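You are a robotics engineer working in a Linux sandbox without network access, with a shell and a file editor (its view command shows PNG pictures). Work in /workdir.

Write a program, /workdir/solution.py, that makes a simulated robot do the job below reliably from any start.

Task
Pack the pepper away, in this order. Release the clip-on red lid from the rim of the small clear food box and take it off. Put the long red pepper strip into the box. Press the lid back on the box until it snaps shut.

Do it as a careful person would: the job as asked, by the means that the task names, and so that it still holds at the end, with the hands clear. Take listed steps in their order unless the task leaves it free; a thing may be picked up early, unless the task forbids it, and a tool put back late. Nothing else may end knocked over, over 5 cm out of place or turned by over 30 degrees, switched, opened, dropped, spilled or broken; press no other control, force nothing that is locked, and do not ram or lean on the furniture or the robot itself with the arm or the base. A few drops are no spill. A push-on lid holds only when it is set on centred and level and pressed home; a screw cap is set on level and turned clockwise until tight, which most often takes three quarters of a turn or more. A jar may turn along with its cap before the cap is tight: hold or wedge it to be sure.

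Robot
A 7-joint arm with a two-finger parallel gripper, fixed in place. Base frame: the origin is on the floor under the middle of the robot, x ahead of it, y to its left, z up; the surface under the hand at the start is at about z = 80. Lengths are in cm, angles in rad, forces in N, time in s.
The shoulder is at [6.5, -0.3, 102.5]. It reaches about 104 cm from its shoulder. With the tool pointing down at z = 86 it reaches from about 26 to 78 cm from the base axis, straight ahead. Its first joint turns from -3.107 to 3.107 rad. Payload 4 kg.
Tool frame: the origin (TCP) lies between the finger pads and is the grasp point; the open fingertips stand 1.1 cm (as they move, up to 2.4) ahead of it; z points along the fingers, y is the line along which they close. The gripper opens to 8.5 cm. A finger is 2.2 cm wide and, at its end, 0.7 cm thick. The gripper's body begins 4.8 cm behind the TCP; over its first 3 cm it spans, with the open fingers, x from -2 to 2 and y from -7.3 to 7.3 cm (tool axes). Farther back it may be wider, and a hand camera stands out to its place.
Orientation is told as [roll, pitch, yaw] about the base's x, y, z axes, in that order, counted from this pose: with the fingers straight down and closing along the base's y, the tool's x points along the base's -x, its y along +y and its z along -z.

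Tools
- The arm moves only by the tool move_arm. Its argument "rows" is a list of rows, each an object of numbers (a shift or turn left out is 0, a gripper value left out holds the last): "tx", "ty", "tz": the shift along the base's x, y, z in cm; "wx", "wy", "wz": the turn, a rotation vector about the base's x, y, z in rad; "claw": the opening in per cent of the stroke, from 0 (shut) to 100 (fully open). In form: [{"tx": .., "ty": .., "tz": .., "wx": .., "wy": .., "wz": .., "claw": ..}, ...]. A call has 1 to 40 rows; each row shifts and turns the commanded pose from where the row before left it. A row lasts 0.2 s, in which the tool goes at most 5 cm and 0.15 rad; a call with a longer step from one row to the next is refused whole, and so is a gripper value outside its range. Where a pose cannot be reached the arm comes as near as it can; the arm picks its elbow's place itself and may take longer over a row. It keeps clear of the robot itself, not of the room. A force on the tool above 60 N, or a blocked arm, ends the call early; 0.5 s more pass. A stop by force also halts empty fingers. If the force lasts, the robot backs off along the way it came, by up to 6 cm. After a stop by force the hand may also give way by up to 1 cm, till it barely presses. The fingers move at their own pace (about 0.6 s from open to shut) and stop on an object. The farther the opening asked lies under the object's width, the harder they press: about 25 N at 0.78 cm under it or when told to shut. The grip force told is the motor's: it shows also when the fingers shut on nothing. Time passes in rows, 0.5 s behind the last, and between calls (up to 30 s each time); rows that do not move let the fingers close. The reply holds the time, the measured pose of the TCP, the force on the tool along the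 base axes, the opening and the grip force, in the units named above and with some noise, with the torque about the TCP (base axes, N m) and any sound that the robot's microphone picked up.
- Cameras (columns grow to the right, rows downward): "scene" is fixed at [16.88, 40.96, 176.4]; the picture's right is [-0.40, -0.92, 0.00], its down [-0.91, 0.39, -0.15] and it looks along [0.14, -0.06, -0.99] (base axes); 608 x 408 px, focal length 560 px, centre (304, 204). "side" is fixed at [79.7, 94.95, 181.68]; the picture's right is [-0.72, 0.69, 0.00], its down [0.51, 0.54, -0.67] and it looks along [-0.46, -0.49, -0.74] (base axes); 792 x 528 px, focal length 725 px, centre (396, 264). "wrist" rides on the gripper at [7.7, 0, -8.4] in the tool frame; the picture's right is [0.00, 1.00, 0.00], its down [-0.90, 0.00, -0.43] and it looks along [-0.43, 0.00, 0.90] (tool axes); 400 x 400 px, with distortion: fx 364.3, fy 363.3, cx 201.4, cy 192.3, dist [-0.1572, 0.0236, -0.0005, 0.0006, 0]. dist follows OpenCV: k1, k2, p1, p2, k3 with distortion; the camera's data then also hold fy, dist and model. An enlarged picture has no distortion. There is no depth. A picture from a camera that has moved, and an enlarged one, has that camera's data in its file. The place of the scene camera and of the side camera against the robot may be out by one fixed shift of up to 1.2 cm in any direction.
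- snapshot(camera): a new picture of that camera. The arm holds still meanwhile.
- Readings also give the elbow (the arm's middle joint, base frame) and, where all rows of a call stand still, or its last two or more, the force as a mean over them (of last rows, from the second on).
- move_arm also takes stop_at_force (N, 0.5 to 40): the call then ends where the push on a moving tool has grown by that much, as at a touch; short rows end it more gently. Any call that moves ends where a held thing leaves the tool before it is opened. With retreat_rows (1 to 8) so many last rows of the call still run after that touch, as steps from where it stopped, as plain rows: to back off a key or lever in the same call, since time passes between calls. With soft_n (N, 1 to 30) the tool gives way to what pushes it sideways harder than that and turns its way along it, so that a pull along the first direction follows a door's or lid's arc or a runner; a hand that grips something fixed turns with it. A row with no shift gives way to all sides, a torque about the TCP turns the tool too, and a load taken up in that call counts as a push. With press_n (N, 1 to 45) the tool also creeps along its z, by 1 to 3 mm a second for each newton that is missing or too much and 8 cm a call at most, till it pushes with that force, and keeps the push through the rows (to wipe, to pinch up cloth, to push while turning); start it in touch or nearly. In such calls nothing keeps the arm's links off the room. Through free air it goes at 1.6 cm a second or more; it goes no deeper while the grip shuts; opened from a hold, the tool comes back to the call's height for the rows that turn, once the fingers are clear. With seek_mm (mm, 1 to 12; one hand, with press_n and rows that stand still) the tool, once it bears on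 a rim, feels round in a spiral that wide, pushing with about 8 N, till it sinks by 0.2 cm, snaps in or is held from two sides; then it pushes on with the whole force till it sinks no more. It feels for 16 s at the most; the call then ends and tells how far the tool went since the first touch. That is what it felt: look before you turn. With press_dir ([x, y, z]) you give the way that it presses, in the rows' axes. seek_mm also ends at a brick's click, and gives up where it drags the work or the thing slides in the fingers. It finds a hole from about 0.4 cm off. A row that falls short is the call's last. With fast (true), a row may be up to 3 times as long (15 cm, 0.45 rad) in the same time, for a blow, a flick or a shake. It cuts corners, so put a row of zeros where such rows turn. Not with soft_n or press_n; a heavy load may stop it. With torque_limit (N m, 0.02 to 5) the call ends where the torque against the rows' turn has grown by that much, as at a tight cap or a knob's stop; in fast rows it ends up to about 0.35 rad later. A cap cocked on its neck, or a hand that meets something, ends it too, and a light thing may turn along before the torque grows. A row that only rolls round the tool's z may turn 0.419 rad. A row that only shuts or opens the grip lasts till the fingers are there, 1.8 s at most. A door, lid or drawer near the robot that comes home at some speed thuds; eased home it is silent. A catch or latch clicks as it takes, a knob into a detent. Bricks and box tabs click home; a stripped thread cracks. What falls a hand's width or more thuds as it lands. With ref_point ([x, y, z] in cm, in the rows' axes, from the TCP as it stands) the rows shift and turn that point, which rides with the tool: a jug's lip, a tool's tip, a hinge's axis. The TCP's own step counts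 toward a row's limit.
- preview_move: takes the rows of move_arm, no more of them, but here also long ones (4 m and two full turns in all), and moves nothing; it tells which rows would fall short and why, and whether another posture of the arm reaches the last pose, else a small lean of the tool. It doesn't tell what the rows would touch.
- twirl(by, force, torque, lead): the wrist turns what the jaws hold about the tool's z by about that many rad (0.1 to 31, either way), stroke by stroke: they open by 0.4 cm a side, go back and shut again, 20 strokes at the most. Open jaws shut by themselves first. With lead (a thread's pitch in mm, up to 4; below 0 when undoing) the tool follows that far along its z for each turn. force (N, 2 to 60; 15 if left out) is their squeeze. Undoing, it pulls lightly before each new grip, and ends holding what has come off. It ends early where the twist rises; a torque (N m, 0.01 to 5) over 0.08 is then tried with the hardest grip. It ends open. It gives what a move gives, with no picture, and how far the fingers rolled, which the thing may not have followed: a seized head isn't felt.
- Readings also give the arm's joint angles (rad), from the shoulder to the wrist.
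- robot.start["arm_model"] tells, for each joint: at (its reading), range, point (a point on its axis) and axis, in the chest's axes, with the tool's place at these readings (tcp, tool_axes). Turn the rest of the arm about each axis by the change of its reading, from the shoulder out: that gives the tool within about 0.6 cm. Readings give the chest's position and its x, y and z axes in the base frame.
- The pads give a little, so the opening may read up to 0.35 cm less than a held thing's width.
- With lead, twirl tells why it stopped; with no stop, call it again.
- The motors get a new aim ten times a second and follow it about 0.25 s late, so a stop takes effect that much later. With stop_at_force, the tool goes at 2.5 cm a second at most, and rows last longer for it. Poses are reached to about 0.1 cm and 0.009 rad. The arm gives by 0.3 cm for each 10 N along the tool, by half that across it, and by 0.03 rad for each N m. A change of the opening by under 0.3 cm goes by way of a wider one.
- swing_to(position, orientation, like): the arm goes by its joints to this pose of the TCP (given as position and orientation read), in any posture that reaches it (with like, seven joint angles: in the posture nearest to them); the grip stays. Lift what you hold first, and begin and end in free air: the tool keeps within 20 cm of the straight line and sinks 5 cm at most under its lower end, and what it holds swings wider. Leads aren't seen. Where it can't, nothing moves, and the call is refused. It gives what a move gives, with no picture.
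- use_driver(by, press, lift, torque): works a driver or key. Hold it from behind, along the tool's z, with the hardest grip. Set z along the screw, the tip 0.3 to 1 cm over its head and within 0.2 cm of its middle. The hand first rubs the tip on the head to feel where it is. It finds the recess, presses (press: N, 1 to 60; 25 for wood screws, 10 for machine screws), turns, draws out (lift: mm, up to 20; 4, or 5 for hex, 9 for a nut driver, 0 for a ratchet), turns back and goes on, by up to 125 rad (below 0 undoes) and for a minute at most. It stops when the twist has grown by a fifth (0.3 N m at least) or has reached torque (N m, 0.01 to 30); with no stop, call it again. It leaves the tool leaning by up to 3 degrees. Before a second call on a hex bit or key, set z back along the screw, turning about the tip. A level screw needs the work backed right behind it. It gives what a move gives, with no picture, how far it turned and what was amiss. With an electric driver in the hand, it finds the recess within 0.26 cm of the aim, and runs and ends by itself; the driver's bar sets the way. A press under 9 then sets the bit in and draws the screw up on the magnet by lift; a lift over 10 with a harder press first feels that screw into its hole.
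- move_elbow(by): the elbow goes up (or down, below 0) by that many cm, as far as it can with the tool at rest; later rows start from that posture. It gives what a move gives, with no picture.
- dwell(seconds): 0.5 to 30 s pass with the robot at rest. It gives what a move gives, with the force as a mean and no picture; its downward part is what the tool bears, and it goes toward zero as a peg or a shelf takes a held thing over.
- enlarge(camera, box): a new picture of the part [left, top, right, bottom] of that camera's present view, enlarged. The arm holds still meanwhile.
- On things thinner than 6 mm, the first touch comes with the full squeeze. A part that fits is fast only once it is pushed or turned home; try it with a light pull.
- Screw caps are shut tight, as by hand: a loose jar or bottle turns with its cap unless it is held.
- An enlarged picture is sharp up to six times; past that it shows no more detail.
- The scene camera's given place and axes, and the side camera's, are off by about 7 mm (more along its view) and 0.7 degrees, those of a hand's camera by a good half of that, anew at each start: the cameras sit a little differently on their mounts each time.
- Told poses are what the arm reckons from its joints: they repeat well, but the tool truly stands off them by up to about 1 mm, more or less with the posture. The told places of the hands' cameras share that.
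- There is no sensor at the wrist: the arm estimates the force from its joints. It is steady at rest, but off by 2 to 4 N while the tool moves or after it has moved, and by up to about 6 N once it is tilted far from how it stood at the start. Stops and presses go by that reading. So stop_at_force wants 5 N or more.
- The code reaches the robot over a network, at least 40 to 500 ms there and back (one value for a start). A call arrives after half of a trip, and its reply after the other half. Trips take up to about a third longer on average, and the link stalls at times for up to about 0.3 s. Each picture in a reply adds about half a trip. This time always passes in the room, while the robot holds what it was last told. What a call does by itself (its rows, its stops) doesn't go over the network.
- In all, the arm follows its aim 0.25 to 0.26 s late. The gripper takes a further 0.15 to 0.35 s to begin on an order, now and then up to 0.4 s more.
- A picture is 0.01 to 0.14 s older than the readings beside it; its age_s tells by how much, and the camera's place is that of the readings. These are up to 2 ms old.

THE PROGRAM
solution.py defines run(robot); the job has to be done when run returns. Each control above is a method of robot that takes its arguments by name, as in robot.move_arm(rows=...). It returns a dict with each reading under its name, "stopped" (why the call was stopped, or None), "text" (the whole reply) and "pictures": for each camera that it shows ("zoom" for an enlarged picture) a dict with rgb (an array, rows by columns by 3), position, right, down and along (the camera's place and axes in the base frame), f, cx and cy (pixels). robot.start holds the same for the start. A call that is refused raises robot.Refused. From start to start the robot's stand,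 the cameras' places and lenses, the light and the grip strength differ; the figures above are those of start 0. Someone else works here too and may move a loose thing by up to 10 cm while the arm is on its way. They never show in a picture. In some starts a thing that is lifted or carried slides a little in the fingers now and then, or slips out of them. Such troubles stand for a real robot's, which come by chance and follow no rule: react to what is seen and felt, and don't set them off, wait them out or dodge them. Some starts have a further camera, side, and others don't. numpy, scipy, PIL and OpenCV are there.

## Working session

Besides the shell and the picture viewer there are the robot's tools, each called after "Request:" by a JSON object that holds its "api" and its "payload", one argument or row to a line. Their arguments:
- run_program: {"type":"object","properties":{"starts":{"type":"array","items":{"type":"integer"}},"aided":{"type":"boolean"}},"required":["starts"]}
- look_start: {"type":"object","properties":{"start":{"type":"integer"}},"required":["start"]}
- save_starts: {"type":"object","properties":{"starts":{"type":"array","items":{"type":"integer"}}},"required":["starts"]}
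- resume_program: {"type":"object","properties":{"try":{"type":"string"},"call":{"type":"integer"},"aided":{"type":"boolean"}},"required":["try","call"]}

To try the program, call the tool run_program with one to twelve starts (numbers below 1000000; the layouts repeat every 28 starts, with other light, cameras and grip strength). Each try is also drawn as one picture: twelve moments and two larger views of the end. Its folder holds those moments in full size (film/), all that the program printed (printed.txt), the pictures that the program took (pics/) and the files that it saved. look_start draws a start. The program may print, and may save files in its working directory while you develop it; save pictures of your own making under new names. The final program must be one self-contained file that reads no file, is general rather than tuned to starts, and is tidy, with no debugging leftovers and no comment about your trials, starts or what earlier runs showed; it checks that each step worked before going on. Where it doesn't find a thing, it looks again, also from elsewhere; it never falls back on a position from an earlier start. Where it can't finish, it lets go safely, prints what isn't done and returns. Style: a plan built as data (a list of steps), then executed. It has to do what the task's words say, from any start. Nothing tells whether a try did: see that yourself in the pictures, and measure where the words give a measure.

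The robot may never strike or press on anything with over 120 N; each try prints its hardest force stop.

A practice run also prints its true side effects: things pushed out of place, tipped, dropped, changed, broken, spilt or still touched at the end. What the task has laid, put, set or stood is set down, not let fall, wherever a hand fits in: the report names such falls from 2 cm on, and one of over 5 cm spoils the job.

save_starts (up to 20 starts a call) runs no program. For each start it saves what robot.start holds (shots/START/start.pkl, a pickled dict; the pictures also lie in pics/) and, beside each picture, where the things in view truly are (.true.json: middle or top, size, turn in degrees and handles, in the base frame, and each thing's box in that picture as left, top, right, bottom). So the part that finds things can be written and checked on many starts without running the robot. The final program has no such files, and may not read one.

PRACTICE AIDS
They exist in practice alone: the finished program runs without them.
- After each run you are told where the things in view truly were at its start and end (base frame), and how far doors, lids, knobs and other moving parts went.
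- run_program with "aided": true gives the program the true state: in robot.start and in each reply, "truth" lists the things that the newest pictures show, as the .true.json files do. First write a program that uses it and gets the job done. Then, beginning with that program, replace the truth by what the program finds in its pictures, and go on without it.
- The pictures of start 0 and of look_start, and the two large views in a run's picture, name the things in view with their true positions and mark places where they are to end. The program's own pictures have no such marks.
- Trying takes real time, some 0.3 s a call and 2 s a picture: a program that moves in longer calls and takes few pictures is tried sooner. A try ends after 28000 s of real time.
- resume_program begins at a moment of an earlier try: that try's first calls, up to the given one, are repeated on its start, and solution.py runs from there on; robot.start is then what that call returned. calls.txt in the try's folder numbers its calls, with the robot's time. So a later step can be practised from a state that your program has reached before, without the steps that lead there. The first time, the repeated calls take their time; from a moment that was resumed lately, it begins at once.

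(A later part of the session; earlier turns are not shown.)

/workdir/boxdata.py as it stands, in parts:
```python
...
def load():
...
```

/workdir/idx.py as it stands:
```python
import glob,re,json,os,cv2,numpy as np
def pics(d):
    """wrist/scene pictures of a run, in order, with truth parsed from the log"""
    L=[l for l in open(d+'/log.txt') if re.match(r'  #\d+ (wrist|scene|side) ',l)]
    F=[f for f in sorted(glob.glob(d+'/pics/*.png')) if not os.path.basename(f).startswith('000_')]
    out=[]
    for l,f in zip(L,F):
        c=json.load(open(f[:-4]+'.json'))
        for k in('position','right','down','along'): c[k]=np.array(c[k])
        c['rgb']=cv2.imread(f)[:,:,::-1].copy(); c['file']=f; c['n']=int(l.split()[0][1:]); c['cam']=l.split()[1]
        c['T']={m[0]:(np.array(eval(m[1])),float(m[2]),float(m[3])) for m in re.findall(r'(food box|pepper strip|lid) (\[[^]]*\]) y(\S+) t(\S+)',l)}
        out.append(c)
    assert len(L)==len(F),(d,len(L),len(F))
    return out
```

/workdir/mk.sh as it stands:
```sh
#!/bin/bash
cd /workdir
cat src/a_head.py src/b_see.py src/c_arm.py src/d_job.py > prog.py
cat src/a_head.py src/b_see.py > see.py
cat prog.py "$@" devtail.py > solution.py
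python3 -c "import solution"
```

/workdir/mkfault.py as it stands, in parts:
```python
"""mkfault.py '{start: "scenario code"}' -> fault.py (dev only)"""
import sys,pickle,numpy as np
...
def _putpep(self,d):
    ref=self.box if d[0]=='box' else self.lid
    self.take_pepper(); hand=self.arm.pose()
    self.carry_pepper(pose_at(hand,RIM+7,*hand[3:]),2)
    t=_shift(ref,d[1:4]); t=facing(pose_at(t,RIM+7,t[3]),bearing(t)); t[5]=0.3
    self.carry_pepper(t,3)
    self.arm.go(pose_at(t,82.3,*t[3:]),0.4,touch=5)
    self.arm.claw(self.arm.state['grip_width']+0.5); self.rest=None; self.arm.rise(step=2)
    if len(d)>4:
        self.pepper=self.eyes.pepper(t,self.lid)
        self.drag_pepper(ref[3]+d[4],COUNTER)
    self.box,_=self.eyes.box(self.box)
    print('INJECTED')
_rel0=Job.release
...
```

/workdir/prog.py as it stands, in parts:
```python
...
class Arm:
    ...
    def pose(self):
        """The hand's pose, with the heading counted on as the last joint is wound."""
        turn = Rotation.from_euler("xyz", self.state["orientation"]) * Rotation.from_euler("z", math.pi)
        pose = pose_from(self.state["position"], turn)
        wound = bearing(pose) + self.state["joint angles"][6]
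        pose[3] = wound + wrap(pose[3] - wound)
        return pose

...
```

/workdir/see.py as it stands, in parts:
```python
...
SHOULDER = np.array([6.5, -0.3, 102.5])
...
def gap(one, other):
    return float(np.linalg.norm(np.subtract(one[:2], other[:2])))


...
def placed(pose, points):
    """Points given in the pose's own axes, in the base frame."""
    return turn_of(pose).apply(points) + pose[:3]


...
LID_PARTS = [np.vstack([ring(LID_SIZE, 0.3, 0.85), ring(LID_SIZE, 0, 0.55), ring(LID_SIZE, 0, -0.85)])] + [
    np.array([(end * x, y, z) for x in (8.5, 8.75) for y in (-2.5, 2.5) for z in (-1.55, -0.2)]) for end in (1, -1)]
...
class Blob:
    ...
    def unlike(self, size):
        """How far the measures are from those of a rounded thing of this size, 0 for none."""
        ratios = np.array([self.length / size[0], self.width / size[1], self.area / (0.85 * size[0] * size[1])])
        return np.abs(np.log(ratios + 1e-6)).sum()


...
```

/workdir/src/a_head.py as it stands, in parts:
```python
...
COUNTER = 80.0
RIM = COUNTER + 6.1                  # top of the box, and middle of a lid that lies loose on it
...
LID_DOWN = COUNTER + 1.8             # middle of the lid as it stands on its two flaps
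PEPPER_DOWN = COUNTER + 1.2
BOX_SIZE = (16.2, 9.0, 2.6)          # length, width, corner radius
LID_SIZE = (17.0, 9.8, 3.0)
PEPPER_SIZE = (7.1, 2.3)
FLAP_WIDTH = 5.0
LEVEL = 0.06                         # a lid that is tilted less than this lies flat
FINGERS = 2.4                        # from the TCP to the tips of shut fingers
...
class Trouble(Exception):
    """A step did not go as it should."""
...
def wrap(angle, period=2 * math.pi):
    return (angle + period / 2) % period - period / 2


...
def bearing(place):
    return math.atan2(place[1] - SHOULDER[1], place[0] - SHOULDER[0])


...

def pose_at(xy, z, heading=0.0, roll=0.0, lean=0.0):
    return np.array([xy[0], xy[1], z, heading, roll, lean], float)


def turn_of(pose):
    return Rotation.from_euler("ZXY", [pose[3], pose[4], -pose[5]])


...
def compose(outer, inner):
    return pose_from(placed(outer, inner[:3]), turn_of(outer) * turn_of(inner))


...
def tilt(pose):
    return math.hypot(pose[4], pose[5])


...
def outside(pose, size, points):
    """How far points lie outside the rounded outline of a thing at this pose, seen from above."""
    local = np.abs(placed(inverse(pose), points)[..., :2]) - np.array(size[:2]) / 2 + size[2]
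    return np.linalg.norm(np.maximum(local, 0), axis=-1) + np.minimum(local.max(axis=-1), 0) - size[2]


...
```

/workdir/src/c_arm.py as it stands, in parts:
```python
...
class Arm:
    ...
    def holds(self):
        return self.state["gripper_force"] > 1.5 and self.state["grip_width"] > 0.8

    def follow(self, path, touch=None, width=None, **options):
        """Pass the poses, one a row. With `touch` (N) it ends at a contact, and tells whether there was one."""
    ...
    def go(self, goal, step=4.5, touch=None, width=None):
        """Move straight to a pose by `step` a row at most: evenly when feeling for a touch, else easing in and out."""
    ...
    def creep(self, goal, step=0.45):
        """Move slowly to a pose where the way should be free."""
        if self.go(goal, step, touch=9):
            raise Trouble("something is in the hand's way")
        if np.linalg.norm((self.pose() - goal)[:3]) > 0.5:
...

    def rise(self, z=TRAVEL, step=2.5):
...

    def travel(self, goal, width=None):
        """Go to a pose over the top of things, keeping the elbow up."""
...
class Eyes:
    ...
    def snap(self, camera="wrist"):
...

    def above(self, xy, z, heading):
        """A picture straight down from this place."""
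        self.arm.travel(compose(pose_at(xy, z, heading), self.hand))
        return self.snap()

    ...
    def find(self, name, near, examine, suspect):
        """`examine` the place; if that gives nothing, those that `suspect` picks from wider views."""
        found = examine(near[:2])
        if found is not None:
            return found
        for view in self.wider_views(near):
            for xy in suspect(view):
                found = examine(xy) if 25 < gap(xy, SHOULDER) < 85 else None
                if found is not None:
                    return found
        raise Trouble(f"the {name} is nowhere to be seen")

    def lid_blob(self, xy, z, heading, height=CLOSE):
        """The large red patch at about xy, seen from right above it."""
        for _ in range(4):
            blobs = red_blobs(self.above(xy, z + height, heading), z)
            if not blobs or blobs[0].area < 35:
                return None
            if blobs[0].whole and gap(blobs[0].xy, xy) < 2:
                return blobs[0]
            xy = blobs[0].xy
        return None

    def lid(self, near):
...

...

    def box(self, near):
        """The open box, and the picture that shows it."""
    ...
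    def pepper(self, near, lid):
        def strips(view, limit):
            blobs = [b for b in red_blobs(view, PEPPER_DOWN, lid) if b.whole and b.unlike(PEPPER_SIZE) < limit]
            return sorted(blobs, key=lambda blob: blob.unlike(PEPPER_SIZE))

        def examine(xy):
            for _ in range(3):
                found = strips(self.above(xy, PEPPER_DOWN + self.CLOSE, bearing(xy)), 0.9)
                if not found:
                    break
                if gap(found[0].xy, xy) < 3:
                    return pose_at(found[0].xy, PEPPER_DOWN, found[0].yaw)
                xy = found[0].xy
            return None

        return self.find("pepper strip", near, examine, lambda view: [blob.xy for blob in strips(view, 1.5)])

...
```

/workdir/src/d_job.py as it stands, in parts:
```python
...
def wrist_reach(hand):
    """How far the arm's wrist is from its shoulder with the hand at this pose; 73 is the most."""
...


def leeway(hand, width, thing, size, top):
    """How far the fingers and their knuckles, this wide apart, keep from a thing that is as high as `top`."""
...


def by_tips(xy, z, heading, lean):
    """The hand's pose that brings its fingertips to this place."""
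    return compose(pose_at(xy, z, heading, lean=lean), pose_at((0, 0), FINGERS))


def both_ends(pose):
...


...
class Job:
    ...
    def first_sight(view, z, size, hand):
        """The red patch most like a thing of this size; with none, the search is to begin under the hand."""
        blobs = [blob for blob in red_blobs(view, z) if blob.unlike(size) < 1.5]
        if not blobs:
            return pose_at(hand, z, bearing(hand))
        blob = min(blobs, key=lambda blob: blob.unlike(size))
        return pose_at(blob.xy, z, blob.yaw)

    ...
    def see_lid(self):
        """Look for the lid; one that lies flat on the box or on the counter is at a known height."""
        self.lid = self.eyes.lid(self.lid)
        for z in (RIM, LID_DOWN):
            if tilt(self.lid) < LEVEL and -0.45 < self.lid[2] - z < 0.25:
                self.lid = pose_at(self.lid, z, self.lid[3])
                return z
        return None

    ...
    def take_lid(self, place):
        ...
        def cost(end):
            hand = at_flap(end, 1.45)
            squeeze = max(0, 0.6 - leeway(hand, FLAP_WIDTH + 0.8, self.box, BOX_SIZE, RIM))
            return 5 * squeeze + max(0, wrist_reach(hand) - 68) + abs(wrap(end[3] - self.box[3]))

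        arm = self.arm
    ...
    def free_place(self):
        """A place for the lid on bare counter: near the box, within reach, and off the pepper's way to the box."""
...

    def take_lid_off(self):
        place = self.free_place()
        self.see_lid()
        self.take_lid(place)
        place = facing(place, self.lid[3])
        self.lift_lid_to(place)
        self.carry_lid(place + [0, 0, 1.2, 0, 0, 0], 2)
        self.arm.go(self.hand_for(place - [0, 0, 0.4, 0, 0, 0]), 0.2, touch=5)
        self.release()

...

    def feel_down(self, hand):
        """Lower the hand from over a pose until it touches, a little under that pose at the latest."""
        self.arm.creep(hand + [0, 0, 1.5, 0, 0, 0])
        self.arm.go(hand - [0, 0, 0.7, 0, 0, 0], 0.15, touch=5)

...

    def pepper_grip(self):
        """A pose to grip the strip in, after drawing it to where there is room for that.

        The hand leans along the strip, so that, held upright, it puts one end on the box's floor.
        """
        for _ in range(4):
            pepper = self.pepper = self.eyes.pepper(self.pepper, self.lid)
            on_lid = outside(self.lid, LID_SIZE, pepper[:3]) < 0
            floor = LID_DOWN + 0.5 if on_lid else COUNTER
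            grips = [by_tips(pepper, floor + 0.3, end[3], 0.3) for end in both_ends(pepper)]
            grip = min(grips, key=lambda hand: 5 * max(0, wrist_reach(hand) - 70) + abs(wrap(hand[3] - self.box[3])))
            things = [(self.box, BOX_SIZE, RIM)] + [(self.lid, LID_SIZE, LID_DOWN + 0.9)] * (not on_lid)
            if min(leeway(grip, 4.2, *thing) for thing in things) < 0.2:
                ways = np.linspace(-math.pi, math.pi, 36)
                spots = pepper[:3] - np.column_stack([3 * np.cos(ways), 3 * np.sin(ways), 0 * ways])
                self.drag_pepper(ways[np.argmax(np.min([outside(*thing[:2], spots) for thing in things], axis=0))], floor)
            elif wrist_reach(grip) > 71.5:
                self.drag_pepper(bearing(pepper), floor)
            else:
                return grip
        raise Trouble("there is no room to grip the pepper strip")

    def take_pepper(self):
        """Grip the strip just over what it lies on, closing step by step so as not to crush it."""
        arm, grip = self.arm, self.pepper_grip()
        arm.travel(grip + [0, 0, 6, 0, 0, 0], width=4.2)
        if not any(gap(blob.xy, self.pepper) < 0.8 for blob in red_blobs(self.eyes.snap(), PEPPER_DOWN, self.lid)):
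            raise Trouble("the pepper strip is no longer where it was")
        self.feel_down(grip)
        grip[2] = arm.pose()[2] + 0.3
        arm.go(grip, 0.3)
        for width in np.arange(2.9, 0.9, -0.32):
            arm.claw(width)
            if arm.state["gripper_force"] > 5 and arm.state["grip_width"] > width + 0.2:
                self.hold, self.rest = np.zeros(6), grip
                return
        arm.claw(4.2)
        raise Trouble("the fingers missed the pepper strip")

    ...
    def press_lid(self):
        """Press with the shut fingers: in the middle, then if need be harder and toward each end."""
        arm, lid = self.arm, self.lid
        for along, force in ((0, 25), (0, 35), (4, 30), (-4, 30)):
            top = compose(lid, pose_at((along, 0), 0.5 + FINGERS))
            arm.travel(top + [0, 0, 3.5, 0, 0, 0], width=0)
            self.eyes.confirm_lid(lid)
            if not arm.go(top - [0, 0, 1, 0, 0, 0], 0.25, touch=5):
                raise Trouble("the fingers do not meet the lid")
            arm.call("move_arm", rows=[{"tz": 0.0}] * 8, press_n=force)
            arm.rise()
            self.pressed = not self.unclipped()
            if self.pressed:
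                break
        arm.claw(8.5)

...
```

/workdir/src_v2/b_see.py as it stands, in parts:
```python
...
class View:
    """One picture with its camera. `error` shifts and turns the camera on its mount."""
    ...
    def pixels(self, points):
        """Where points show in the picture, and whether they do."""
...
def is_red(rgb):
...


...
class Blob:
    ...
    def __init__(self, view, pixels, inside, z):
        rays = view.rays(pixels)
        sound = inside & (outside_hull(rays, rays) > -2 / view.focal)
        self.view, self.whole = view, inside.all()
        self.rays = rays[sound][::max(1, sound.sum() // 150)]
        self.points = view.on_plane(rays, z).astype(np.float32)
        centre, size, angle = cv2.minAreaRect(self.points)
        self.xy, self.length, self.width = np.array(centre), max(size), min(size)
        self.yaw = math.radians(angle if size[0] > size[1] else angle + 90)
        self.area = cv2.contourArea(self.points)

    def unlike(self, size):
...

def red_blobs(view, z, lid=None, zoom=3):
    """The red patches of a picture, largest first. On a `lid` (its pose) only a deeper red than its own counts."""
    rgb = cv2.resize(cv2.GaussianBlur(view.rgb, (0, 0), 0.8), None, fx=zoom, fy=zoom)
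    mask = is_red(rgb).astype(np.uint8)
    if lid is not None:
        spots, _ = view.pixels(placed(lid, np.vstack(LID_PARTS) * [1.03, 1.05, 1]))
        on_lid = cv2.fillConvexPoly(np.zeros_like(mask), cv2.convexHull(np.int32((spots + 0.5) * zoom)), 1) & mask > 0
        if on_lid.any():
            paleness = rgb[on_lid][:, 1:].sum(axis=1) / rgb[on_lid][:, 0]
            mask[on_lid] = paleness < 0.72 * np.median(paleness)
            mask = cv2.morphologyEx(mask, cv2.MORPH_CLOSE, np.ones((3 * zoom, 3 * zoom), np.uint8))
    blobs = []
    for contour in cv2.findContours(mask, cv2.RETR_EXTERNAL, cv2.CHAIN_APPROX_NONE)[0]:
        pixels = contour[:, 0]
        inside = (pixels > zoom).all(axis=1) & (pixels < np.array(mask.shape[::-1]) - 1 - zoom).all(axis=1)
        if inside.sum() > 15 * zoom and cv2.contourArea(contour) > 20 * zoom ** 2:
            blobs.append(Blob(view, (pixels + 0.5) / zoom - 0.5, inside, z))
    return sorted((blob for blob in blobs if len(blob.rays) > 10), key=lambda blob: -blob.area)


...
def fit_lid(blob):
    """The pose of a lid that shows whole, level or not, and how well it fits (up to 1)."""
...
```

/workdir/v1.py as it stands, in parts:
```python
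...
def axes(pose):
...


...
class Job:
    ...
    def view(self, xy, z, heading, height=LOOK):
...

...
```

View /workdir/t.png

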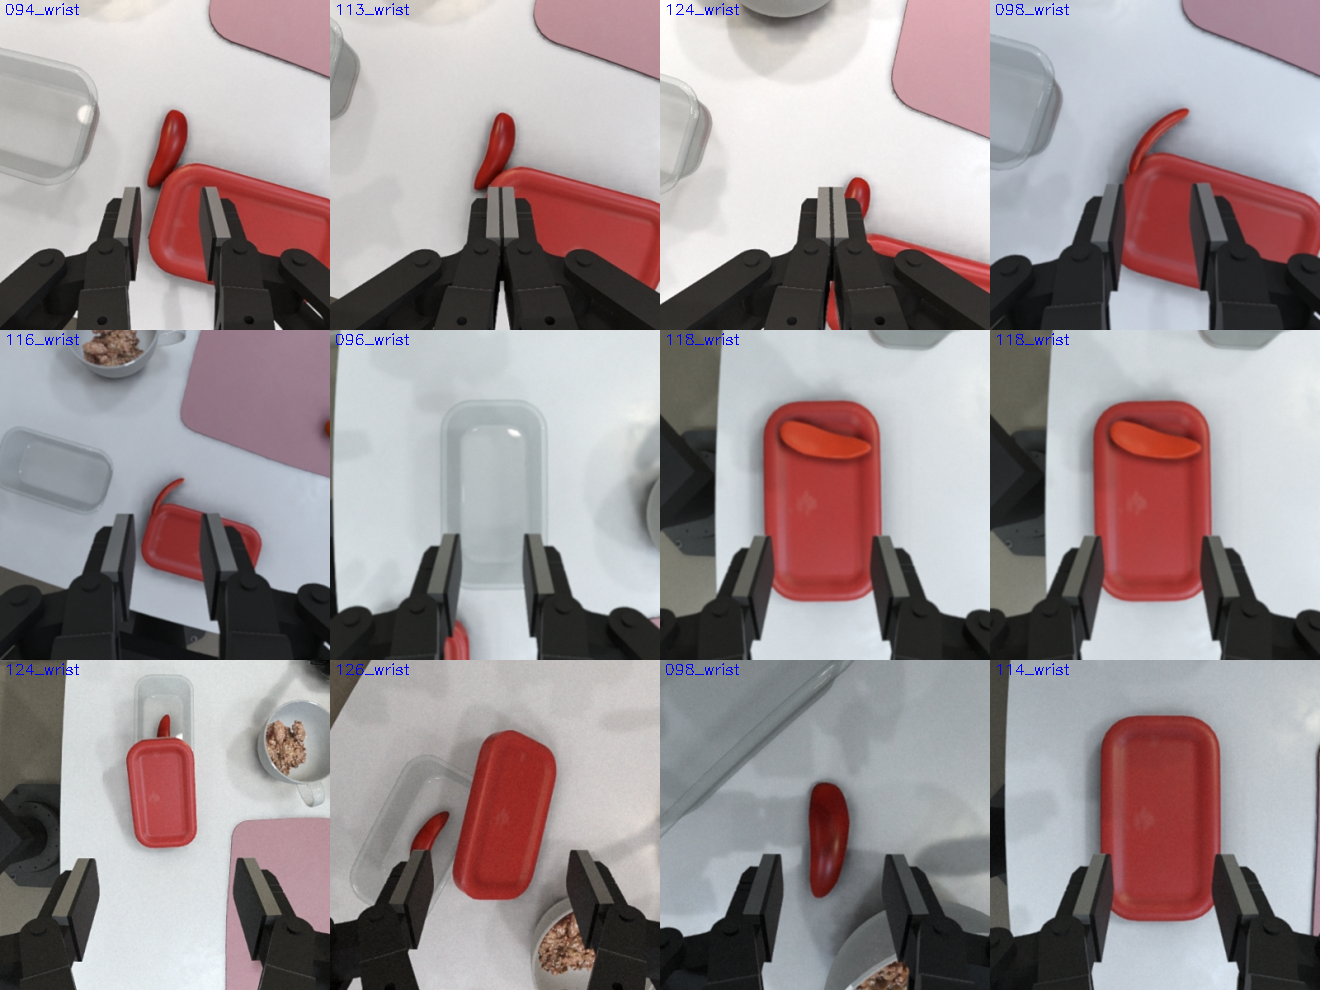

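```bash
cd /workdir && grep -H "left the tool\|slipped" runs/*/log.txt | grep "#" | sed 's/runs.//; s/.log.txt://; s/ F\[[^]]*\]//; s/ j\[[^]]*\]//' | cut -c1-130; for r in 031_start6 031_start4 031_start7; do grep -B7 -m1 "slipped\|left the tool" runs/$r/log.txt | sed 's/food box.*| lid/lid/; s/ j\[[^]]*\]//' | cut -c1-120; echo; done; python3 -c "
import json;d=json.load(open([f for f in __import__('glob').glob('shots/0/**/*.true.json',recursive=True)][0]))
for t in (d if isinstance(d,list) else d.get('things',d)):
    print(t['name'],t.get('centre'),t.get('size'))"
```

```text
027_start2  #52 t=85 n5 p[47.93, 48.24, 83.2] o[0.0, 0.3, -0.72] w2.4/3.1 stopped in row 1: the held thing left the tool; the comm
027_start2  #55 t=89 n18 p[47.35, 48.72, 91.51] o[-0.0, -0.0, -0.72] w2.27/0.0 stopped in row 1: the held thing left the tool; the
028_start15  #58 t=100 n38 p[48.25, 21.72, 91.45] o[0.0, -0.0, -2.27] w1.79/0.0 stops so far: 1 stopped in row 28: the held thing 
029_start2  #65 t=119 n5 p[47.95, 48.25, 83.15] o[0.0, 0.3, -0.72] w2.4/3.0 stopped in row 1: the held thing left the tool; the co
029_start7  #67 t=153 n3 p[63.04, 0.11, 83.12] o[0.0, 0.3, -1.58] w2.4/2.6 stopped in row 3: the held thing left the tool; the com
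030_start24  #64 t=148 n3 p[47.98, 48.14, 83.15] o[-0.0, 0.31, -0.72] w2.37/2.1 stopped in row 3: the held thing left the tool; th
030_start25  #87 t=180 n6 p[39.45, -4.09, 90.57] o[0.01, 0.12, -1.57] w0.0/29.2 stopped in row 6: the held thing left the tool; th
030_start25  #103 t=208 n7 p[39.49, -4.25, 85.6] o[0.0, 0.0, -1.55] w0.0/28.6 stopped in row 3: the held thing left the tool; the 
031_start11  #89 t=161 n6 p[40.9, -3.99, 90.67] o[-0.0, 0.12, -1.57] w0.0/21.1 stopped in row 6: the held thing left the tool; the
031_start2  #64 t=112 n3 p[47.93, 48.31, 83.21] o[0.0, 0.3, -0.72] w2.37/9.6 stopped in row 3: the held thing left the tool; the c
031_start4  #125 t=217 n7 p[35.39, 24.38, 85.05] o[-0.0, -0.0, -0.79] w0.0/28.1 stopped in row 7: the held thing left the tool; th
031_start7  #127 t=286 n6 p[40.98, -4.47, 90.55] o[0.0, 0.12, -1.56] w0.0/31.2 stopped in row 6: the held thing left the tool; the
031_start8  #63 t=113 n3 p[51.29, 44.77, 83.1] o[0.0, 0.3, -0.72] w2.33/9.6 stopped in row 3: the held thing left the tool; the co
032_start11  #65 t=119 n3 p[63.07, 0.44, 83.09] o[-0.0, 0.3, -1.54] w2.32/7.8 stopped in row 1: the held thing left the tool; the 
032_start6  #67 t=127 n3 p[47.89, 48.18, 83.13] o[-0.0, 0.3, -0.72] w2.31/10.4 stopped in row 1: the held thing left the tool; the
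  #81 wrist lid [24.8, 33.8, 81.8] y-44.0 t0
  #82 t=160 n13 p[32.35, 26.34, 82.38] o[0.0, -0.0, -0.78] F[-1, -1, 2] w5.79/0.1  
  #83 t=162 n4 p[31.34, 27.37, 82.29] o[0.0, 0.0, -0.78] F[-2, -2, 2] w5.79/0.1  
  #84 t=163 n3 p[31.35, 27.37, 82.29] o[0.0, 0.0, -0.78] F[-1, -2, 2] w5.01/35.5  
  #85 wrist lid [24.8, 33.8, 81.8] y-44.0 t0
    > seen_hold [9.1, -0.04, -0.35, 0.0, -0.0, -0.0]
  #86 t=167 n7 p[31.44, 27.42, 85.03] o[0.0, 0.01, -0.78] F[0, 0, 6] w0.0/28.3  
Trying to set the lid on the box: the lid slipped out of the fingers

  #119 t=206 n4 p[36.32, 23.2, 87.84] o[0.0, 0.0, -0.78] F[0, 2, 0] w5.81/0.1  
  #120 wrist lid [28.7, 30.7, 81.8] y-45.0 t0
  #121 t=210 n13 p[36.29, 23.34, 82.39] o[0.0, 0.0, -0.78] F[0, 0, 0] w5.81/0.2  
  #122 t=211 n4 p[35.25, 24.32, 82.35] o[-0.0, -0.0, -0.79] F[1, 2, 0] w5.81/0.1  
  #123 t=213 n3 p[35.25, 24.32, 82.37] o[-0.0, -0.0, -0.79] F[1, 1, 0] w5.0/34.9  
  #124 wrist lid [28.7, 30.7, 81.8] y-45.0 t0
    > seen_hold [9.28, -0.01, -0.34, 0.01, -0.0, 0.0]
  #125 t=217 n7 p[35.39, 24.38, 85.05] o[-0.0, -0.0, -0.79] F[0, -1, 0] w0.0/28.1 stopped in row 7: the held thing left 

  #122 t=277 n4 p[41.01, -4.43, 82.37] o[0.01, 0.0, -1.56] F[-1, 0, 1] w5.79/0.1  
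  #123 t=279 n3 p[41.0, -4.45, 82.38] o[0.0, 0.0, -1.56] F[-1, -1, 1] w5.01/42.1  
  #124 wrist lid [41.1, 4.8, 81.8] y-90.0 t0
    > seen_hold [9.3, -0.07, -0.37, -0.01, -0.0, -0.0]
  #125 t=283 n7 p[41.06, -4.46, 84.88] o[0.01, 0.0, -1.57] F[-1, 0, -2] w5.01/42.3  
  #126 wrist lid [41.1, 4.8, 84.3] y-90.0 t0
    > seen_hold [9.33, -0.06, -0.47, -0.01, -0.0, -0.01]
  #127 t=286 n6 p[40.98, -4.47, 90.55] o[0.0, 0.12, -1.56] F[-1, -2, -1] w0.0/31.2 stopped in row 6: the held thing left

food box [19.1, 50.2, 83.0] [16.2, 9.0, 6.1]
pepper strip [50.9, 45.3, 81.2] [7.4, 2.5, 1.6]
lid [19.1, 50.2, 85.9] [17.0, 9.8, 1.7]
utensil drawer [31.6, 41.0, 70.2] None
```

```bash
cd /workdir && cat > moves.py <<'EOF'
import sys,re,glob,numpy as np
for d in sorted(sum([glob.glob('runs/'+a) for a in sys.argv[1:]],[])):
    try: L=open(d+'/log.txt').read().split('\n')
    except: continue
    last={}; held=False; out=[]
    for l in L:
        m=re.search(r' w([\d.]+)/([\d.]+)',l)
        if m and float(m[1])>0.5 and float(m[2])>2: last={k:v for k,v in last.items() if k!={True:'lid',False:'pepper strip'}[float(m[1])>4]}; held={True:'lid',False:'pepper strip'}[float(m[1])>4]
        elif m: held=None
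        for n,c,y in re.findall(r'(food box|pepper strip|lid) (\[[^]]*\]) y(\S+)',l):
            c=np.array(eval(c))
            if n==held: continue
            if n in last and np.linalg.norm((c-last[n][0])[:2])>1.8: out.append('%s %s->%s yaw %s->%s at %s..%s'%(n,last[n][0],c,last[n][1],y,last[n][2],l.split()[0]))
            last[n]=(c,y,l.split()[0])
    if out: print(d,out)
EOF
python3 moves.py '02*' '030*' '031*' | cut -c1-330; ls runs | wc -l
```

```text
runs/027_start2 ['food box [15.2 54.1 83. ]->[ 6.6 57.  83. ] yaw -46.0->-62.0 at #56..#59']
runs/028_start14 ['food box [15.2 54.  83. ]->[ 3.3 65.5 83. ] yaw -45.0->-43.0 at #76..#78', 'pepper strip [15.2 53.7 81.2]->[ 3.4 65.1 81.2] yaw -49.0->-47.0 at #76..#78']
81
```

```bash
cd /workdir && python3 - <<'EOF'
p='src/b_see.py'; s=open(p).read()
s=s.replace("        self.area = cv2.contourArea(self.points)\n","        self.area = cv2.contourArea(cv2.convexHull(self.points))\n")
a=s.index('def red_blobs('); b=s.index('    blobs = []\n')
s=s[:a]+'''def red_blobs(view, z, lid=None, least=0.0, zoom=3):
    """The red patches of a picture, largest first, less their parts that are narrower than `least`.

    On a `lid` (its pose) only a purer red than its own counts.
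    """
    rgb = cv2.resize(cv2.GaussianBlur(view.rgb, (0, 0), 0.8), None, fx=zoom, fy=zoom)
    mask = is_red(rgb).astype(np.uint8)
    if least:
        radius = least / 2 * zoom * view.focal / (view.place[2] - z)
        core = cv2.distanceTransform(mask, cv2.DIST_L2, 5) > radius
        mask &= cv2.distanceTransform(np.uint8(~core), cv2.DIST_L2, 5) < 1.25 * radius
    if lid is not None:
        spots, _ = view.pixels(placed(lid, np.vstack(LID_PARTS) * [1.03, 1.05, 1]))
        on_lid = cv2.fillConvexPoly(np.zeros_like(mask), cv2.convexHull(np.int32((spots + 0.5) * zoom)), 1) & mask > 0
        if on_lid.any():
            paleness = rgb[on_lid][:, 2] / rgb[on_lid][:, 0]
            mask[on_lid] = paleness < 0.72 * np.median(paleness)
            mask = cv2.morphologyEx(mask, cv2.MORPH_CLOSE, np.ones((3 * zoom, 3 * zoom), np.uint8))
'''+s[b:]
open(p,'w').write(s)
EOF
./mk.sh; cat > t_lid.py <<'EOF'
from idx import *; from see import *
import sys
for run,lo,hi in (('032_start1',100,135),('032_start7',85,125),('032_start4',76,100),('032_start9',100,103),('032_start10',100,103),('032_start0',1,200)):
  k=0
  for p in pics('runs/'+run):
    if not(lo<=p['n']<=hi and p['cam']=='wrist' and 'lid' in p['T']): continue
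    v=View(p); t=p['T']['lid']
    if v.axes[2,2]>-0.97 or gap(v.place,t[0])>3.5 or v.place[2]-t[0][2]>30: continue
    o=[]
    for least in (0,3.2):
        b=red_blobs(v,t[0][2]+.5,least=least)[0]; pose,f=fit_lid(b); o.append('%s r%.2f l%.2f f%.2f'%(np.round(pose[:3]-t[0],2),pose[4],pose[5],f))
    print(run,p['n'],t[2],' | '.join(o)); k+=1
    if k>3: break
EOF
python3 t_lid.py
```

```text
032_start7 101 0.0 [1.56 2.67 8.55] r0.13 l-0.89 f0.67 | [-0.17  0.45  0.47] r-0.03 l0.02 f0.82
032_start7 105 0.0 [ 0.96 -0.72  4.27] r0.23 l0.55 f0.56 | [-0.18  0.51  0.47] r-0.02 l-0.02 f0.83
032_start7 108 0.0 [ 1.15 -1.38  4.23] r0.31 l0.65 f0.59 | [-0.19  0.47  0.5 ] r-0.03 l0.01 f0.84
032_start7 113 0.0 [1.88 2.6  8.59] r0.16 l-0.88 f0.66 | [-0.19  0.42  0.47] r-0.04 l0.02 f0.84
032_start4 77 0.0 [-0.27 -0.26 -0.17] r0.00 l0.00 f0.98 | [-0.26 -0.26 -0.19] r0.00 l0.00 f0.95
032_start4 93 0.0 [ 0.25 -0.33 -0.18] r-0.01 l-0.02 f0.99 | [ 0.25 -0.34 -0.18] r-0.01 l-0.02 f0.99
032_start9 103 22.0 [-0.17 -0.14 -0.64] r-0.06 l0.36 f0.96 | [-0.18 -0.13 -0.62] r-0.06 l0.36 f0.95
032_start0 3 0.0 [-0.33  0.31  0.01] r-0.00 l0.01 f1.00 | [-0.33  0.31  0.01] r-0.00 l0.01 f1.00
032_start0 5 0.0 [-0.3   0.35  0.12] r0.01 l0.00 f1.00 | [-0.3   0.35  0.12] r0.01 l0.00 f1.00
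032_start0 7 0.0 [0.34 0.4  0.06] r0.00 l0.01 f1.00 | [0.34 0.4  0.06] r0.00 l0.01 f1.00
032_start0 11 0.0 [-0.34  0.33  0.01] r-0.00 l0.01 f1.00 | [-0.34  0.33  0.01] r-0.00 l0.01 f1.00
```

```bash
cd /workdir && python3 - <<'EOF'
p='src/a_head.py'; s=open(p).read()
s=s.replace("PEPPER_SIZE = (7.1, 2.3)","PEPPER_SIZE = (7.1, 2.3, 1.1)")
open(p,'w').write(s)
p='src/c_arm.py'; s=open(p).read()
s=s.replace('self.state["grip_width"] > 0.8','self.state["grip_width"] > 0.3')
s=s.replace('''        """A picture straight down from this place."""
        self.arm.travel(compose(pose_at(xy, z, heading), self.hand))
''','''        """A picture straight down from this place, with empty fingers opened out of the way."""
        self.arm.travel(compose(pose_at(xy, z, heading), self.hand), width=None if self.arm.holds() else 8.5)
''')
s=s.replace("red_blobs(self.above(xy, z + height, heading), z)","red_blobs(self.above(xy, z + height, heading), z, least=3.2)")
s=s.replace("bearing(xy)), 0.9)","bearing(xy)), 1.2)")
open(p,'w').write(s)
p='src/d_job.py'; s=open(p).read()
s=s.replace('''def by_tips(xy, z, heading, lean):
    """The hand's pose that brings its fingertips to this place."""
    return compose(pose_at(xy, z, heading, lean=lean), pose_at((0, 0), FINGERS))
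''','''def by_tips(pose):
    """The hand's pose that brings its fingertips to this one."""
    return compose(pose, pose_at((0, 0), FINGERS))
''')
s=s.replace('''        for z in (RIM, LID_DOWN):
            if tilt(self.lid) < LEVEL and -0.45 < self.lid[2] - z < 0.25:
''','''        for z, over in ((RIM, 0.25), (LID_DOWN, 0.8)):
            if tilt(self.lid) < LEVEL and -0.45 < self.lid[2] - z < over:
''')
s=s.replace('''            squeeze = max(0, 0.6 - leeway(hand, FLAP_WIDTH + 0.8, self.box, BOX_SIZE, RIM))
            return 5 * squeeze + max(0, wrist_reach(hand) - 68) + abs(wrap(end[3] - self.box[3]))
''','''            room = min(leeway(hand, FLAP_WIDTH + 0.8, self.box, BOX_SIZE, RIM),
                       leeway(hand, FLAP_WIDTH + 0.8, self.pepper, PEPPER_SIZE, PEPPER_DOWN + 1))
            return 5 * max(0, 0.6 - room) + max(0, wrist_reach(hand) - 68) + abs(wrap(end[3] - self.box[3]))
''')
s=s.replace('''    def take_lid_off(self):
        place = self.free_place()
''','''    def flatten_lid(self):
        """Draw a lid that leans with one edge on the counter away by its top, until it lies flat."""
        arm, slope = self.arm, turn_of(self.lid).inv().apply([0, 0, -1])
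        low = placed(self.lid, [*(slope[:2] / np.linalg.norm(slope[:2]) * [4.5, 2]), 0.5])
        way = turn_of(self.lid).apply([0, 0, 1]) * [1, 1, 0]
        hand = by_tips(pose_at(low, low[2], bearing(low)))
        arm.travel(hand + [0, 0, 5, 0, 0, 0], width=0)
        if arm.go(hand - [0, 0, 2, 0, 0, 0], 0.2, touch=5):
            pull = np.array([*way / np.linalg.norm(way), 0, 0, 0])
            arm.follow([arm.pose() + far * pull for far in np.linspace(0, 6, 30)], press_n=7)
        arm.rise()

    def take_lid_off(self):
        if tilt(self.lid) >= LEVEL and placed(self.lid, np.vstack(LID_PARTS))[:, 2].min() < COUNTER + 1.5:
            self.flatten_lid()
            return
        place = self.free_place()
''')
a=s.index('    def feel_down('); b=s.index('    def take_pepper(')
s=s[:a]+'''    def pepper_grip(self):
        """A pose to grip the strip in, after moving the lid away if that leaves no room.

        The hand leans along the strip, so that, held upright, it puts one end on the box's floor.
        """
        def cost(hand):
            squeeze = max(0, 0.5 - leeway(hand, 4.2, self.box, BOX_SIZE, RIM))
            stretch = max(0, wrist_reach(hand) - 70)
            return 20 * (squeeze + abs(hand[4])) + 5 * stretch + abs(wrap(hand[3] - self.box[3]))

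        for _ in range(3):
            pepper = self.pepper = self.eyes.pepper(self.pepper, self.lid)
            on_lid = outside(self.lid, LID_SIZE, pepper[:3]) < 0
            pepper[2] += 1.9 * on_lid
            grip = min((by_tips(pose_at(pepper, pepper[2] - 0.9, end[3], roll, 0.3)) for end in both_ends(pepper)
                        for roll in np.linspace(-0.3, 0.3, 7)), key=cost)
            if on_lid or leeway(grip, 4.2, self.lid, LID_SIZE, LID_DOWN + 0.9) > 0.2:
                return grip
            self.take_lid_off()
        raise Trouble("there is no room to grip the pepper strip")

'''+s[b:]
s=s.replace('''        if not any(gap(blob.xy, self.pepper) < 0.8 for blob in red_blobs(self.eyes.snap(), PEPPER_DOWN, self.lid)):
            raise Trouble("the pepper strip is no longer where it was")
        self.feel_down(grip)
        grip[2] = arm.pose()[2] + 0.3
''','''        if not any(gap(blob.xy, self.pepper) < 0.9 for blob in red_blobs(self.eyes.snap(), self.pepper[2], self.lid)):
            raise Trouble("the pepper strip is no longer where it was")
        arm.creep(grip + [0, 0, 1.5, 0, 0, 0])
        arm.go(grip - [0, 0, 0.7, 0, 0, 0], 0.15, touch=5)
        grip[2] = arm.pose()[2] + 0.3
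''')
s=s.replace("np.arange(2.9, 0.9, -0.32)","np.arange(2.9, 0.2, -0.32)")
s=s.replace("            top = compose(lid, pose_at((along, 0), 0.5 + FINGERS))\n","            top = by_tips(compose(lid, pose_at((along, 0), 0.5)))\n")
open(p,'w').write(s)
p='mkfault.py'; s=open(p).read()
a=s.index("    if len(d)>4:"); b=s.index("    self.box,_=self.eyes.box(self.box)\n    print('INJ")
s=s[:a]+s[b:]
s=s.replace("t[5]=0.3\n","t[5]=0.3; t[4]=d[5] if len(d)>5 else 0\n").replace("pose_at(t,82.3,*t[3:])","pose_at(t,d[4] if len(d)>4 else 82.3,*t[3:])")
s=s.replace("ref=self.box if d[0]=='box' else self.lid","ref={'box':self.box,'lid':self.lid,'pep':pose_at(self.pepper,81,bearing(self.pepper))}[d[0]]")
s=s.replace("    print('INJECTED')","    self.pepper[:2]=t[:2]; print('INJECTED')")
open(p,'w').write(s)
EOF
cat > t_pep.py <<'EOF'
from idx import *; from see import *
import pickle
for run,ns in (('032_start7',(74,76)),('032_start1',(74,)),('032_start4',range(76,100)),('032_start2',range(70,82)),('032_start3',range(70,120))):
  for p in pics('runs/'+run):
    if p['n'] not in ns or p['cam']!='wrist' or 'pepper strip' not in p['T']: continue
    v=View(p); T=p['T']; lid=pose_at(T['lid'][0],T['lid'][0][2],math.radians(T['lid'][1])); t=T['pepper strip']
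    print(run,p['n'],t[2],'cam %.0f %.0f'%(gap(v.place,t[0]),v.place[2]),[(round(gap(b.xy,t[0]),1),round(b.length,1),round(b.width,1),round(b.unlike(PEPPER_SIZE),2),bool(b.whole)) for b in red_blobs(v,t[0][2]+0.3,lid)][:3])
a=[];d=[]
for k in range(40):
    st=pickle.load(open(f'shots/{k}/start.pkl','rb')); v=View(st['pictures']['scene'])
    J=json.load(open([f for f in glob.glob(f'shots/{k}/**/*scene.true.json',recursive=True)][0])); J=J if isinstance(J,list) else J['things']
    c=[t['centre'] for t in J if t['name']=='pepper strip']
    if not c: continue
    for b in red_blobs(v,PEPPER_DOWN): (a if gap(b.xy,c[0])<4 else d).append(round(b.unlike(PEPPER_SIZE),2))
print(sorted(a)); print(sorted(d)[:12])
EOF
./mk.sh; python3 t_pep.py 2>&1 | cut -c1-260
```

```text
032_start7 74 98.0 cam 1 106 [(6.6, 16.8, 6.2, np.float64(3.3), False)]
032_start7 76 98.0 cam 1 126 [(0.4, 6.7, 1.7, np.float64(0.88), True), (27.3, 2.8, 1.0, np.float64(3.6), False)]
032_start1 74 14.0 cam 0 106 [(0.3, 6.8, 2.3, np.float64(0.17), True), (9.3, 1.7, 0.4, np.float64(6.69), True)]
032_start4 77 30.0 cam 1 106 [(0.4, 7.2, 2.3, np.float64(0.08), True), (4.9, 5.0, 0.1, np.float64(6.65), True), (5.9, 1.9, 0.2, np.float64(7.52), True)]
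032_start4 79 30.0 cam 4 101 [(0.4, 7.1, 2.1, np.float64(0.19), True), (10.9, 5.0, 1.1, np.float64(2.42), False), (5.1, 6.8, 0.2, np.float64(4.7), True)]
032_start4 93 174.0 cam 4 107 [(0.5, 7.1, 2.7, np.float64(0.32), True), (13.0, 7.3, 0.8, np.float64(2.28), True)]
032_start4 95 174.0 cam 19 111 [(2.1, 2.8, 0.9, np.float64(3.77), False)]
032_start4 97 174.0 cam 1 106 [(0.6, 7.2, 2.7, np.float64(0.4), True)]
032_start4 99 174.0 cam 4 126 [(0.6, 6.9, 2.3, np.float64(0.1), True), (31.1, 3.0, 1.9, np.float64(2.16), False)]
032_start2 72 1.0 cam 22 111 []
032_start2 74 1.0 cam 1 106 [(0.3, 7.3, 2.5, np.float64(0.17), True), (8.8, 8.3, 2.0, np.float64(0.49), True), (5.2, 10.9, 0.5, np.float64(3.45), True)]
032_start2 76 1.0 cam 4 101 [(8.0, 8.5, 3.0, np.float64(0.63), True), (0.3, 7.4, 2.5, np.float64(0.15), True), (6.3, 8.3, 1.9, np.float64(0.67), True)]
032_start3 72 0.0 cam 11 111 [(0.4, 7.2, 2.4, np.float64(0.06), True)]
032_start3 74 0.0 cam 1 106 [(0.3, 7.2, 2.4, np.float64(0.06), True)]
032_start3 76 0.0 cam 4 99 [(0.5, 7.2, 2.4, np.float64(0.06), True)]
032_start3 90 155.0 cam 27 107 [(21.3, 12.4, 2.0, np.float64(0.75), True)]
032_start3 92 155.0 cam 11 111 [(0.4, 7.6, 2.5, np.float64(0.16), True)]
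032_start3 94 155.0 cam 1 106 [(0.3, 7.6, 2.3, np.float64(0.08), True)]
032_start3 96 155.0 cam 4 99 [(0.4, 7.8, 2.3, np.float64(0.12), True)]
032_start3 110 174.0 cam 28 107 [(22.4, 12.5, 2.0, np.float64(0.77), True)]
032_start3 113 174.0 cam 12 111 [(0.4, 7.7, 2.5, np.float64(0.22), True)]
032_start3 115 174.0 cam 1 106 [(0.2, 7.6, 2.4, np.float64(0.17), True)]
032_start3 117 174.0 cam 4 99 [(0.2, 7.9, 2.5, np.float64(0.26), True)]
[np.float64(0.06), np.float64(0.06), np.float64(0.07), np.float64(0.07), np.float64(0.07), np.float64(0.09), np.float64(0.1), np.float64(0.11), np.float64(0.11), np.float64(0.11), np.float64(0.12), np.float64(0.13), np.float64(0.13), np.float64(0.14), np.float
[np.float64(0.32), np.float64(0.44), np.float64(0.47), np.float64(0.5), np.float64(0.53), np.float64(0.56), np.float64(0.57), np.float64(0.65), np.float64(0.76), np.float64(0.86), np.float64(0.9), np.float64(0.91)]
```

```bash
cd /workdir && python3 - <<'EOF'
p='src/b_see.py'; s=open(p).read()
s=s.replace("        self.area = cv2.contourArea(cv2.convexHull(self.points))\n","        self.area = cv2.contourArea(self.points)\n")
a=s.index('    if least:'); b=s.index('    if lid is not None:'); c=s.index('    blobs = []\n')
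s=s[:a]+s[b:c]+s[a:b]+s[c:]
s=s.replace("* [1.03, 1.05, 1]","* [1.1, 1.16, 1]")
open(p,'w').write(s)
EOF
./mk.sh; sed -i 's/round(b.unlike(PEPPER_SIZE),2)/float(round(b.unlike(PEPPER_SIZE),2))/g; s/t\[0\]\[2\]+0.3,lid)/t[0][2]+0.3,lid,least=LEAST)/' t_pep.py; sed -i '2a import sys; LEAST=float(sys.argv[1])' t_pep.py; python3 t_pep.py 0 2>&1 | cut -c1-200 | grep -v start3;  python3 t_pep.py 0.4 2>&1 | cut -c1-200 | head -n -2
```

```text
032_start7 74 98.0 cam 1 106 [(0.4, 7.1, 1.6, 1.29, True)]
032_start7 76 98.0 cam 1 126 [(1.0, 5.7, 1.1, 2.22, True), (27.3, 2.8, 1.0, 3.62, False)]
032_start1 74 14.0 cam 0 106 [(0.4, 6.7, 2.3, 0.24, True), (9.1, 1.1, 0.3, 8.6, True)]
032_start4 77 30.0 cam 1 106 [(0.4, 7.2, 2.3, 0.14, True)]
032_start4 79 30.0 cam 4 101 [(0.4, 7.1, 2.1, 0.25, True), (4.1, 0.8, 0.6, 7.72, True)]
032_start4 93 174.0 cam 4 107 [(0.5, 7.1, 2.7, 0.18, True)]
032_start4 95 174.0 cam 19 111 [(2.1, 2.8, 0.9, 3.96, False)]
032_start4 97 174.0 cam 1 106 [(0.6, 7.2, 2.7, 0.25, True)]
032_start4 99 174.0 cam 4 126 [(0.6, 6.9, 2.3, 0.26, True), (31.1, 3.0, 1.9, 2.37, False)]
032_start2 72 1.0 cam 22 111 []
032_start2 74 1.0 cam 1 106 [(0.3, 7.3, 2.5, 0.14, True)]
032_start2 76 1.0 cam 4 101 [(0.3, 7.4, 2.5, 0.13, True)]
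[0.07, 0.09, 0.09, 0.09, 0.09, 0.09, 0.1, 0.1, 0.1, 0.1, 0.1, 0.1, 0.11, 0.14, 0.14, 0.14, 0.14, 0.14, 0.16, 0.17, 0.17, 0.18, 0.18, 0.19, 0.19, 0.19, 0.2, 0.22, 0.23, 0.25, 0.25, 0.27, 0.27, 0.27, 0.
[0.52, 0.52, 0.54, 0.56, 0.58, 0.73, 0.79, 0.85, 0.86, 0.86, 0.95, 0.97]
032_start7 74 98.0 cam 1 106 [(1.3, 5.4, 1.2, 2.05, True), (2.8, 1.1, 0.8, 6.15, True)]
032_start7 76 98.0 cam 1 126 [(1.2, 5.3, 1.1, 2.3, True), (27.3, 2.8, 1.0, 3.62, False)]
032_start1 74 14.0 cam 0 106 [(0.4, 6.7, 2.3, 0.24, True)]
032_start4 77 30.0 cam 1 106 [(0.4, 7.2, 2.2, 0.38, True)]
032_start4 79 30.0 cam 4 101 [(0.4, 7.1, 2.1, 0.52, True)]
032_start4 93 174.0 cam 4 107 [(0.5, 7.1, 2.7, 0.33, True)]
032_start4 95 174.0 cam 19 111 [(2.1, 2.8, 0.9, 3.96, False)]
032_start4 97 174.0 cam 1 106 [(0.6, 7.2, 2.7, 0.25, True)]
032_start4 99 174.0 cam 4 126 [(0.6, 6.9, 2.3, 0.26, True), (31.1, 3.0, 1.9, 2.38, False)]
032_start2 72 1.0 cam 22 111 []
032_start2 74 1.0 cam 1 106 [(0.3, 7.3, 2.5, 0.14, True)]
032_start2 76 1.0 cam 4 101 [(0.3, 7.4, 2.5, 0.48, True)]
032_start3 72 0.0 cam 11 111 [(0.4, 7.2, 2.4, 0.08, True)]
032_start3 74 0.0 cam 1 106 [(0.3, 7.2, 2.4, 0.09, True)]
032_start3 76 0.0 cam 4 99 [(0.5, 7.2, 2.4, 0.06, True)]
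032_start3 90 155.0 cam 27 107 []
032_start3 92 155.0 cam 11 111 [(0.4, 7.6, 2.5, 0.14, True)]
032_start3 94 155.0 cam 1 106 [(0.3, 7.6, 2.3, 0.1, True)]
032_start3 96 155.0 cam 4 99 [(0.4, 7.8, 2.3, 0.11, True)]
032_start3 110 174.0 cam 28 107 []
032_start3 113 174.0 cam 12 111 [(0.4, 7.7, 2.5, 0.15, True)]
032_start3 115 174.0 cam 1 106 [(0.2, 7.6, 2.4, 0.15, True)]
032_start3 117 174.0 cam 4 99 [(0.2, 7.9, 2.5, 0.24, True)]
```

```bash
cd /workdir && cat > t_dis.py <<'EOF'
from idx import *; from see import *
import pickle
n=0;worst=0
for k in range(40):
    st=pickle.load(open(f'shots/{k}/start.pkl','rb'))
    for cam in ('scene','side'):
        if cam not in st['pictures']: continue
        v=View(st['pictures'][cam])
        J=json.load(open([f for f in glob.glob(f'shots/{k}/**/*{cam}.true.json',recursive=True)][0])); J=J if isinstance(J,list) else J['things']
        c=[t['centre'] for t in J if t['name']=='pepper strip']
        bl=red_blobs(v,PEPPER_DOWN)
        if cam=='scene':
            ok=[b.unlike(PEPPER_SIZE) for b in bl if c and gap(b.xy,c[0])<4]; n+=bool(ok); worst=max([worst]+ok)
        for b in bl:
            if (not c or gap(b.xy,c[0])>4) and b.unlike(PEPPER_SIZE)<1.0:
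                t=min(J,key=lambda t:gap(t['centre'],b.xy)); print(k,cam,np.round(b.xy),'d%.0f'%gap(b.xy,SHOULDER),'%.1f %.1f u%.2f'%(b.length,b.width,b.unlike(PEPPER_SIZE)),b.whole,t['name'],round(gap(t['centre'],b.xy)))
print(n,worst)
EOF
python3 t_dis.py | tail -32
```

```text
3 scene [78. 52.] d88 5.7 2.5 u0.98 False food box 42
3 side [139. -51.] d142 5.1 3.6 u0.86 False kitchen timer dial 84
3 side [107.  32.] d106 6.7 2.9 u0.32 False chopping board 54
4 scene [68. 19.] d64 6.0 3.2 u0.56 False pepper strip 31
5 side [18. 93.] d94 4.9 2.9 u0.92 False food box 39
6 scene [35. 96.] d100 11.7 2.8 u0.86 False food box 46
6 scene [86. 75.] d110 6.2 2.3 u0.52 False salt shaker 39
8 side [60. 37.] d65 4.7 3.3 u0.98 True pepper strip 12
12 scene [37. 89.] d95 6.0 2.8 u0.79 False mince cup 26
13 side [49. 82.] d93 7.6 3.0 u0.45 False mince cup 18
14 side [  7. 102.] d103 9.0 2.3 u0.29 False food box 49
15 scene [83. 52.] d93 10.6 2.7 u1.00 False food box 46
20 scene [22. 98.] d99 8.7 2.4 u0.52 False food box 45
22 side [145.  67.] d154 7.3 3.3 u0.66 True pepper strip 99
22 side [149.  72.] d160 7.7 2.9 u0.49 True pepper strip 104
22 side [57. 41.] d65 4.8 3.3 u0.93 True pepper strip 12
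23 scene [ 58. -32.] d61 5.1 2.6 u0.85 False carrot piece 22
25 scene [ 59. -37.] d64 6.2 3.6 u0.86 False pepper strip 39
25 scene [85. 34.] d86 5.7 2.8 u0.73 False pepper strip 40
27 side [74. 69.] d96 9.8 2.0 u0.73 True food box 51
33 side [49. 76.] d87 5.5 3.1 u0.79 False mince cup 13
34 scene [21. 97.] d98 11.4 2.7 u0.95 False food box 43
35 scene [110.  11.] d104 6.4 4.4 u0.97 False chopping board 45
35 scene [86. 42.] d90 6.4 2.5 u0.58 False chicken morsel 24
36 scene [69. 18.] d65 5.8 2.4 u0.54 False pepper strip 33
37 side [50. 79.] d90 7.6 3.1 u0.40 False pepper strip 30
39 side [143. -54.] d146 6.8 3.5 u0.73 True carrot piece 90
39 side [149. -53.] d152 7.1 3.1 u0.46 True carrot piece 96
39 side [121.  28.] d118 6.2 2.1 u1.00 True pepper strip 64
40 0.35362744702781
```

```bash
cd /workdir && python3 - <<'EOF'
p='src/d_job.py'; s=open(p).read()
s=s.replace('''        blobs = [blob for blob in red_blobs(view, z) if blob.unlike(size) < 1.5]
''','''        blobs = [blob for blob in red_blobs(view, z) if blob.unlike(size) < 1.5 and in_reach(blob.xy)]
''')
s=s.replace("key=lambda blob: blob.unlike(size))","key=lambda blob: blob.unlike(size) + (not blob.whole))")
open(p,'w').write(s)
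p='src/a_head.py'; s=open(p).read()
s=s.replace('''def pose_at(''','''def in_reach(place):
    return 25 < gap(place, SHOULDER) < 83


def pose_at(''',1)
open(p,'w').write(s)
p='src/c_arm.py'; s=open(p).read()
s=s.replace("if 25 < gap(xy, SHOULDER) < 85 else None","if in_reach(xy) else None").replace("bearing(xy)), 1.2)","bearing(xy)), 1.6)")
s=s.replace("strips(view, 1.5)","strips(view, 2.4)")
open(p,'w').write(s)
EOF
python3 mkfault.py '{1:{"putpep":("lid",0,-7.3,0)},7:{"putpep":("box",-16,0,1.57)},4:{"putpep":("lid",3,1,1.3)},0:{"putpep":("box",0,9.2,0)},5:{"putpep":("pep",9.5,0,1.5,82.6,-0.3)},2:{"putpep":("pep",-3,0,1.5,85.5,-0.9)},3:{"putpep":("pep",0,0,1.5,86,0.8)},9:{"putlid":(-11,1,0.1,86)},10:{"putlid":(5,-2,0.5,84)},6:{"putlid":(0,-5.5,0,86)},8:{"putlid":(0,5.8,0,86)},11:{"putlid":(10,0,0,86)}}' && ./mk.sh fault.py
```

```text
(no output)
```

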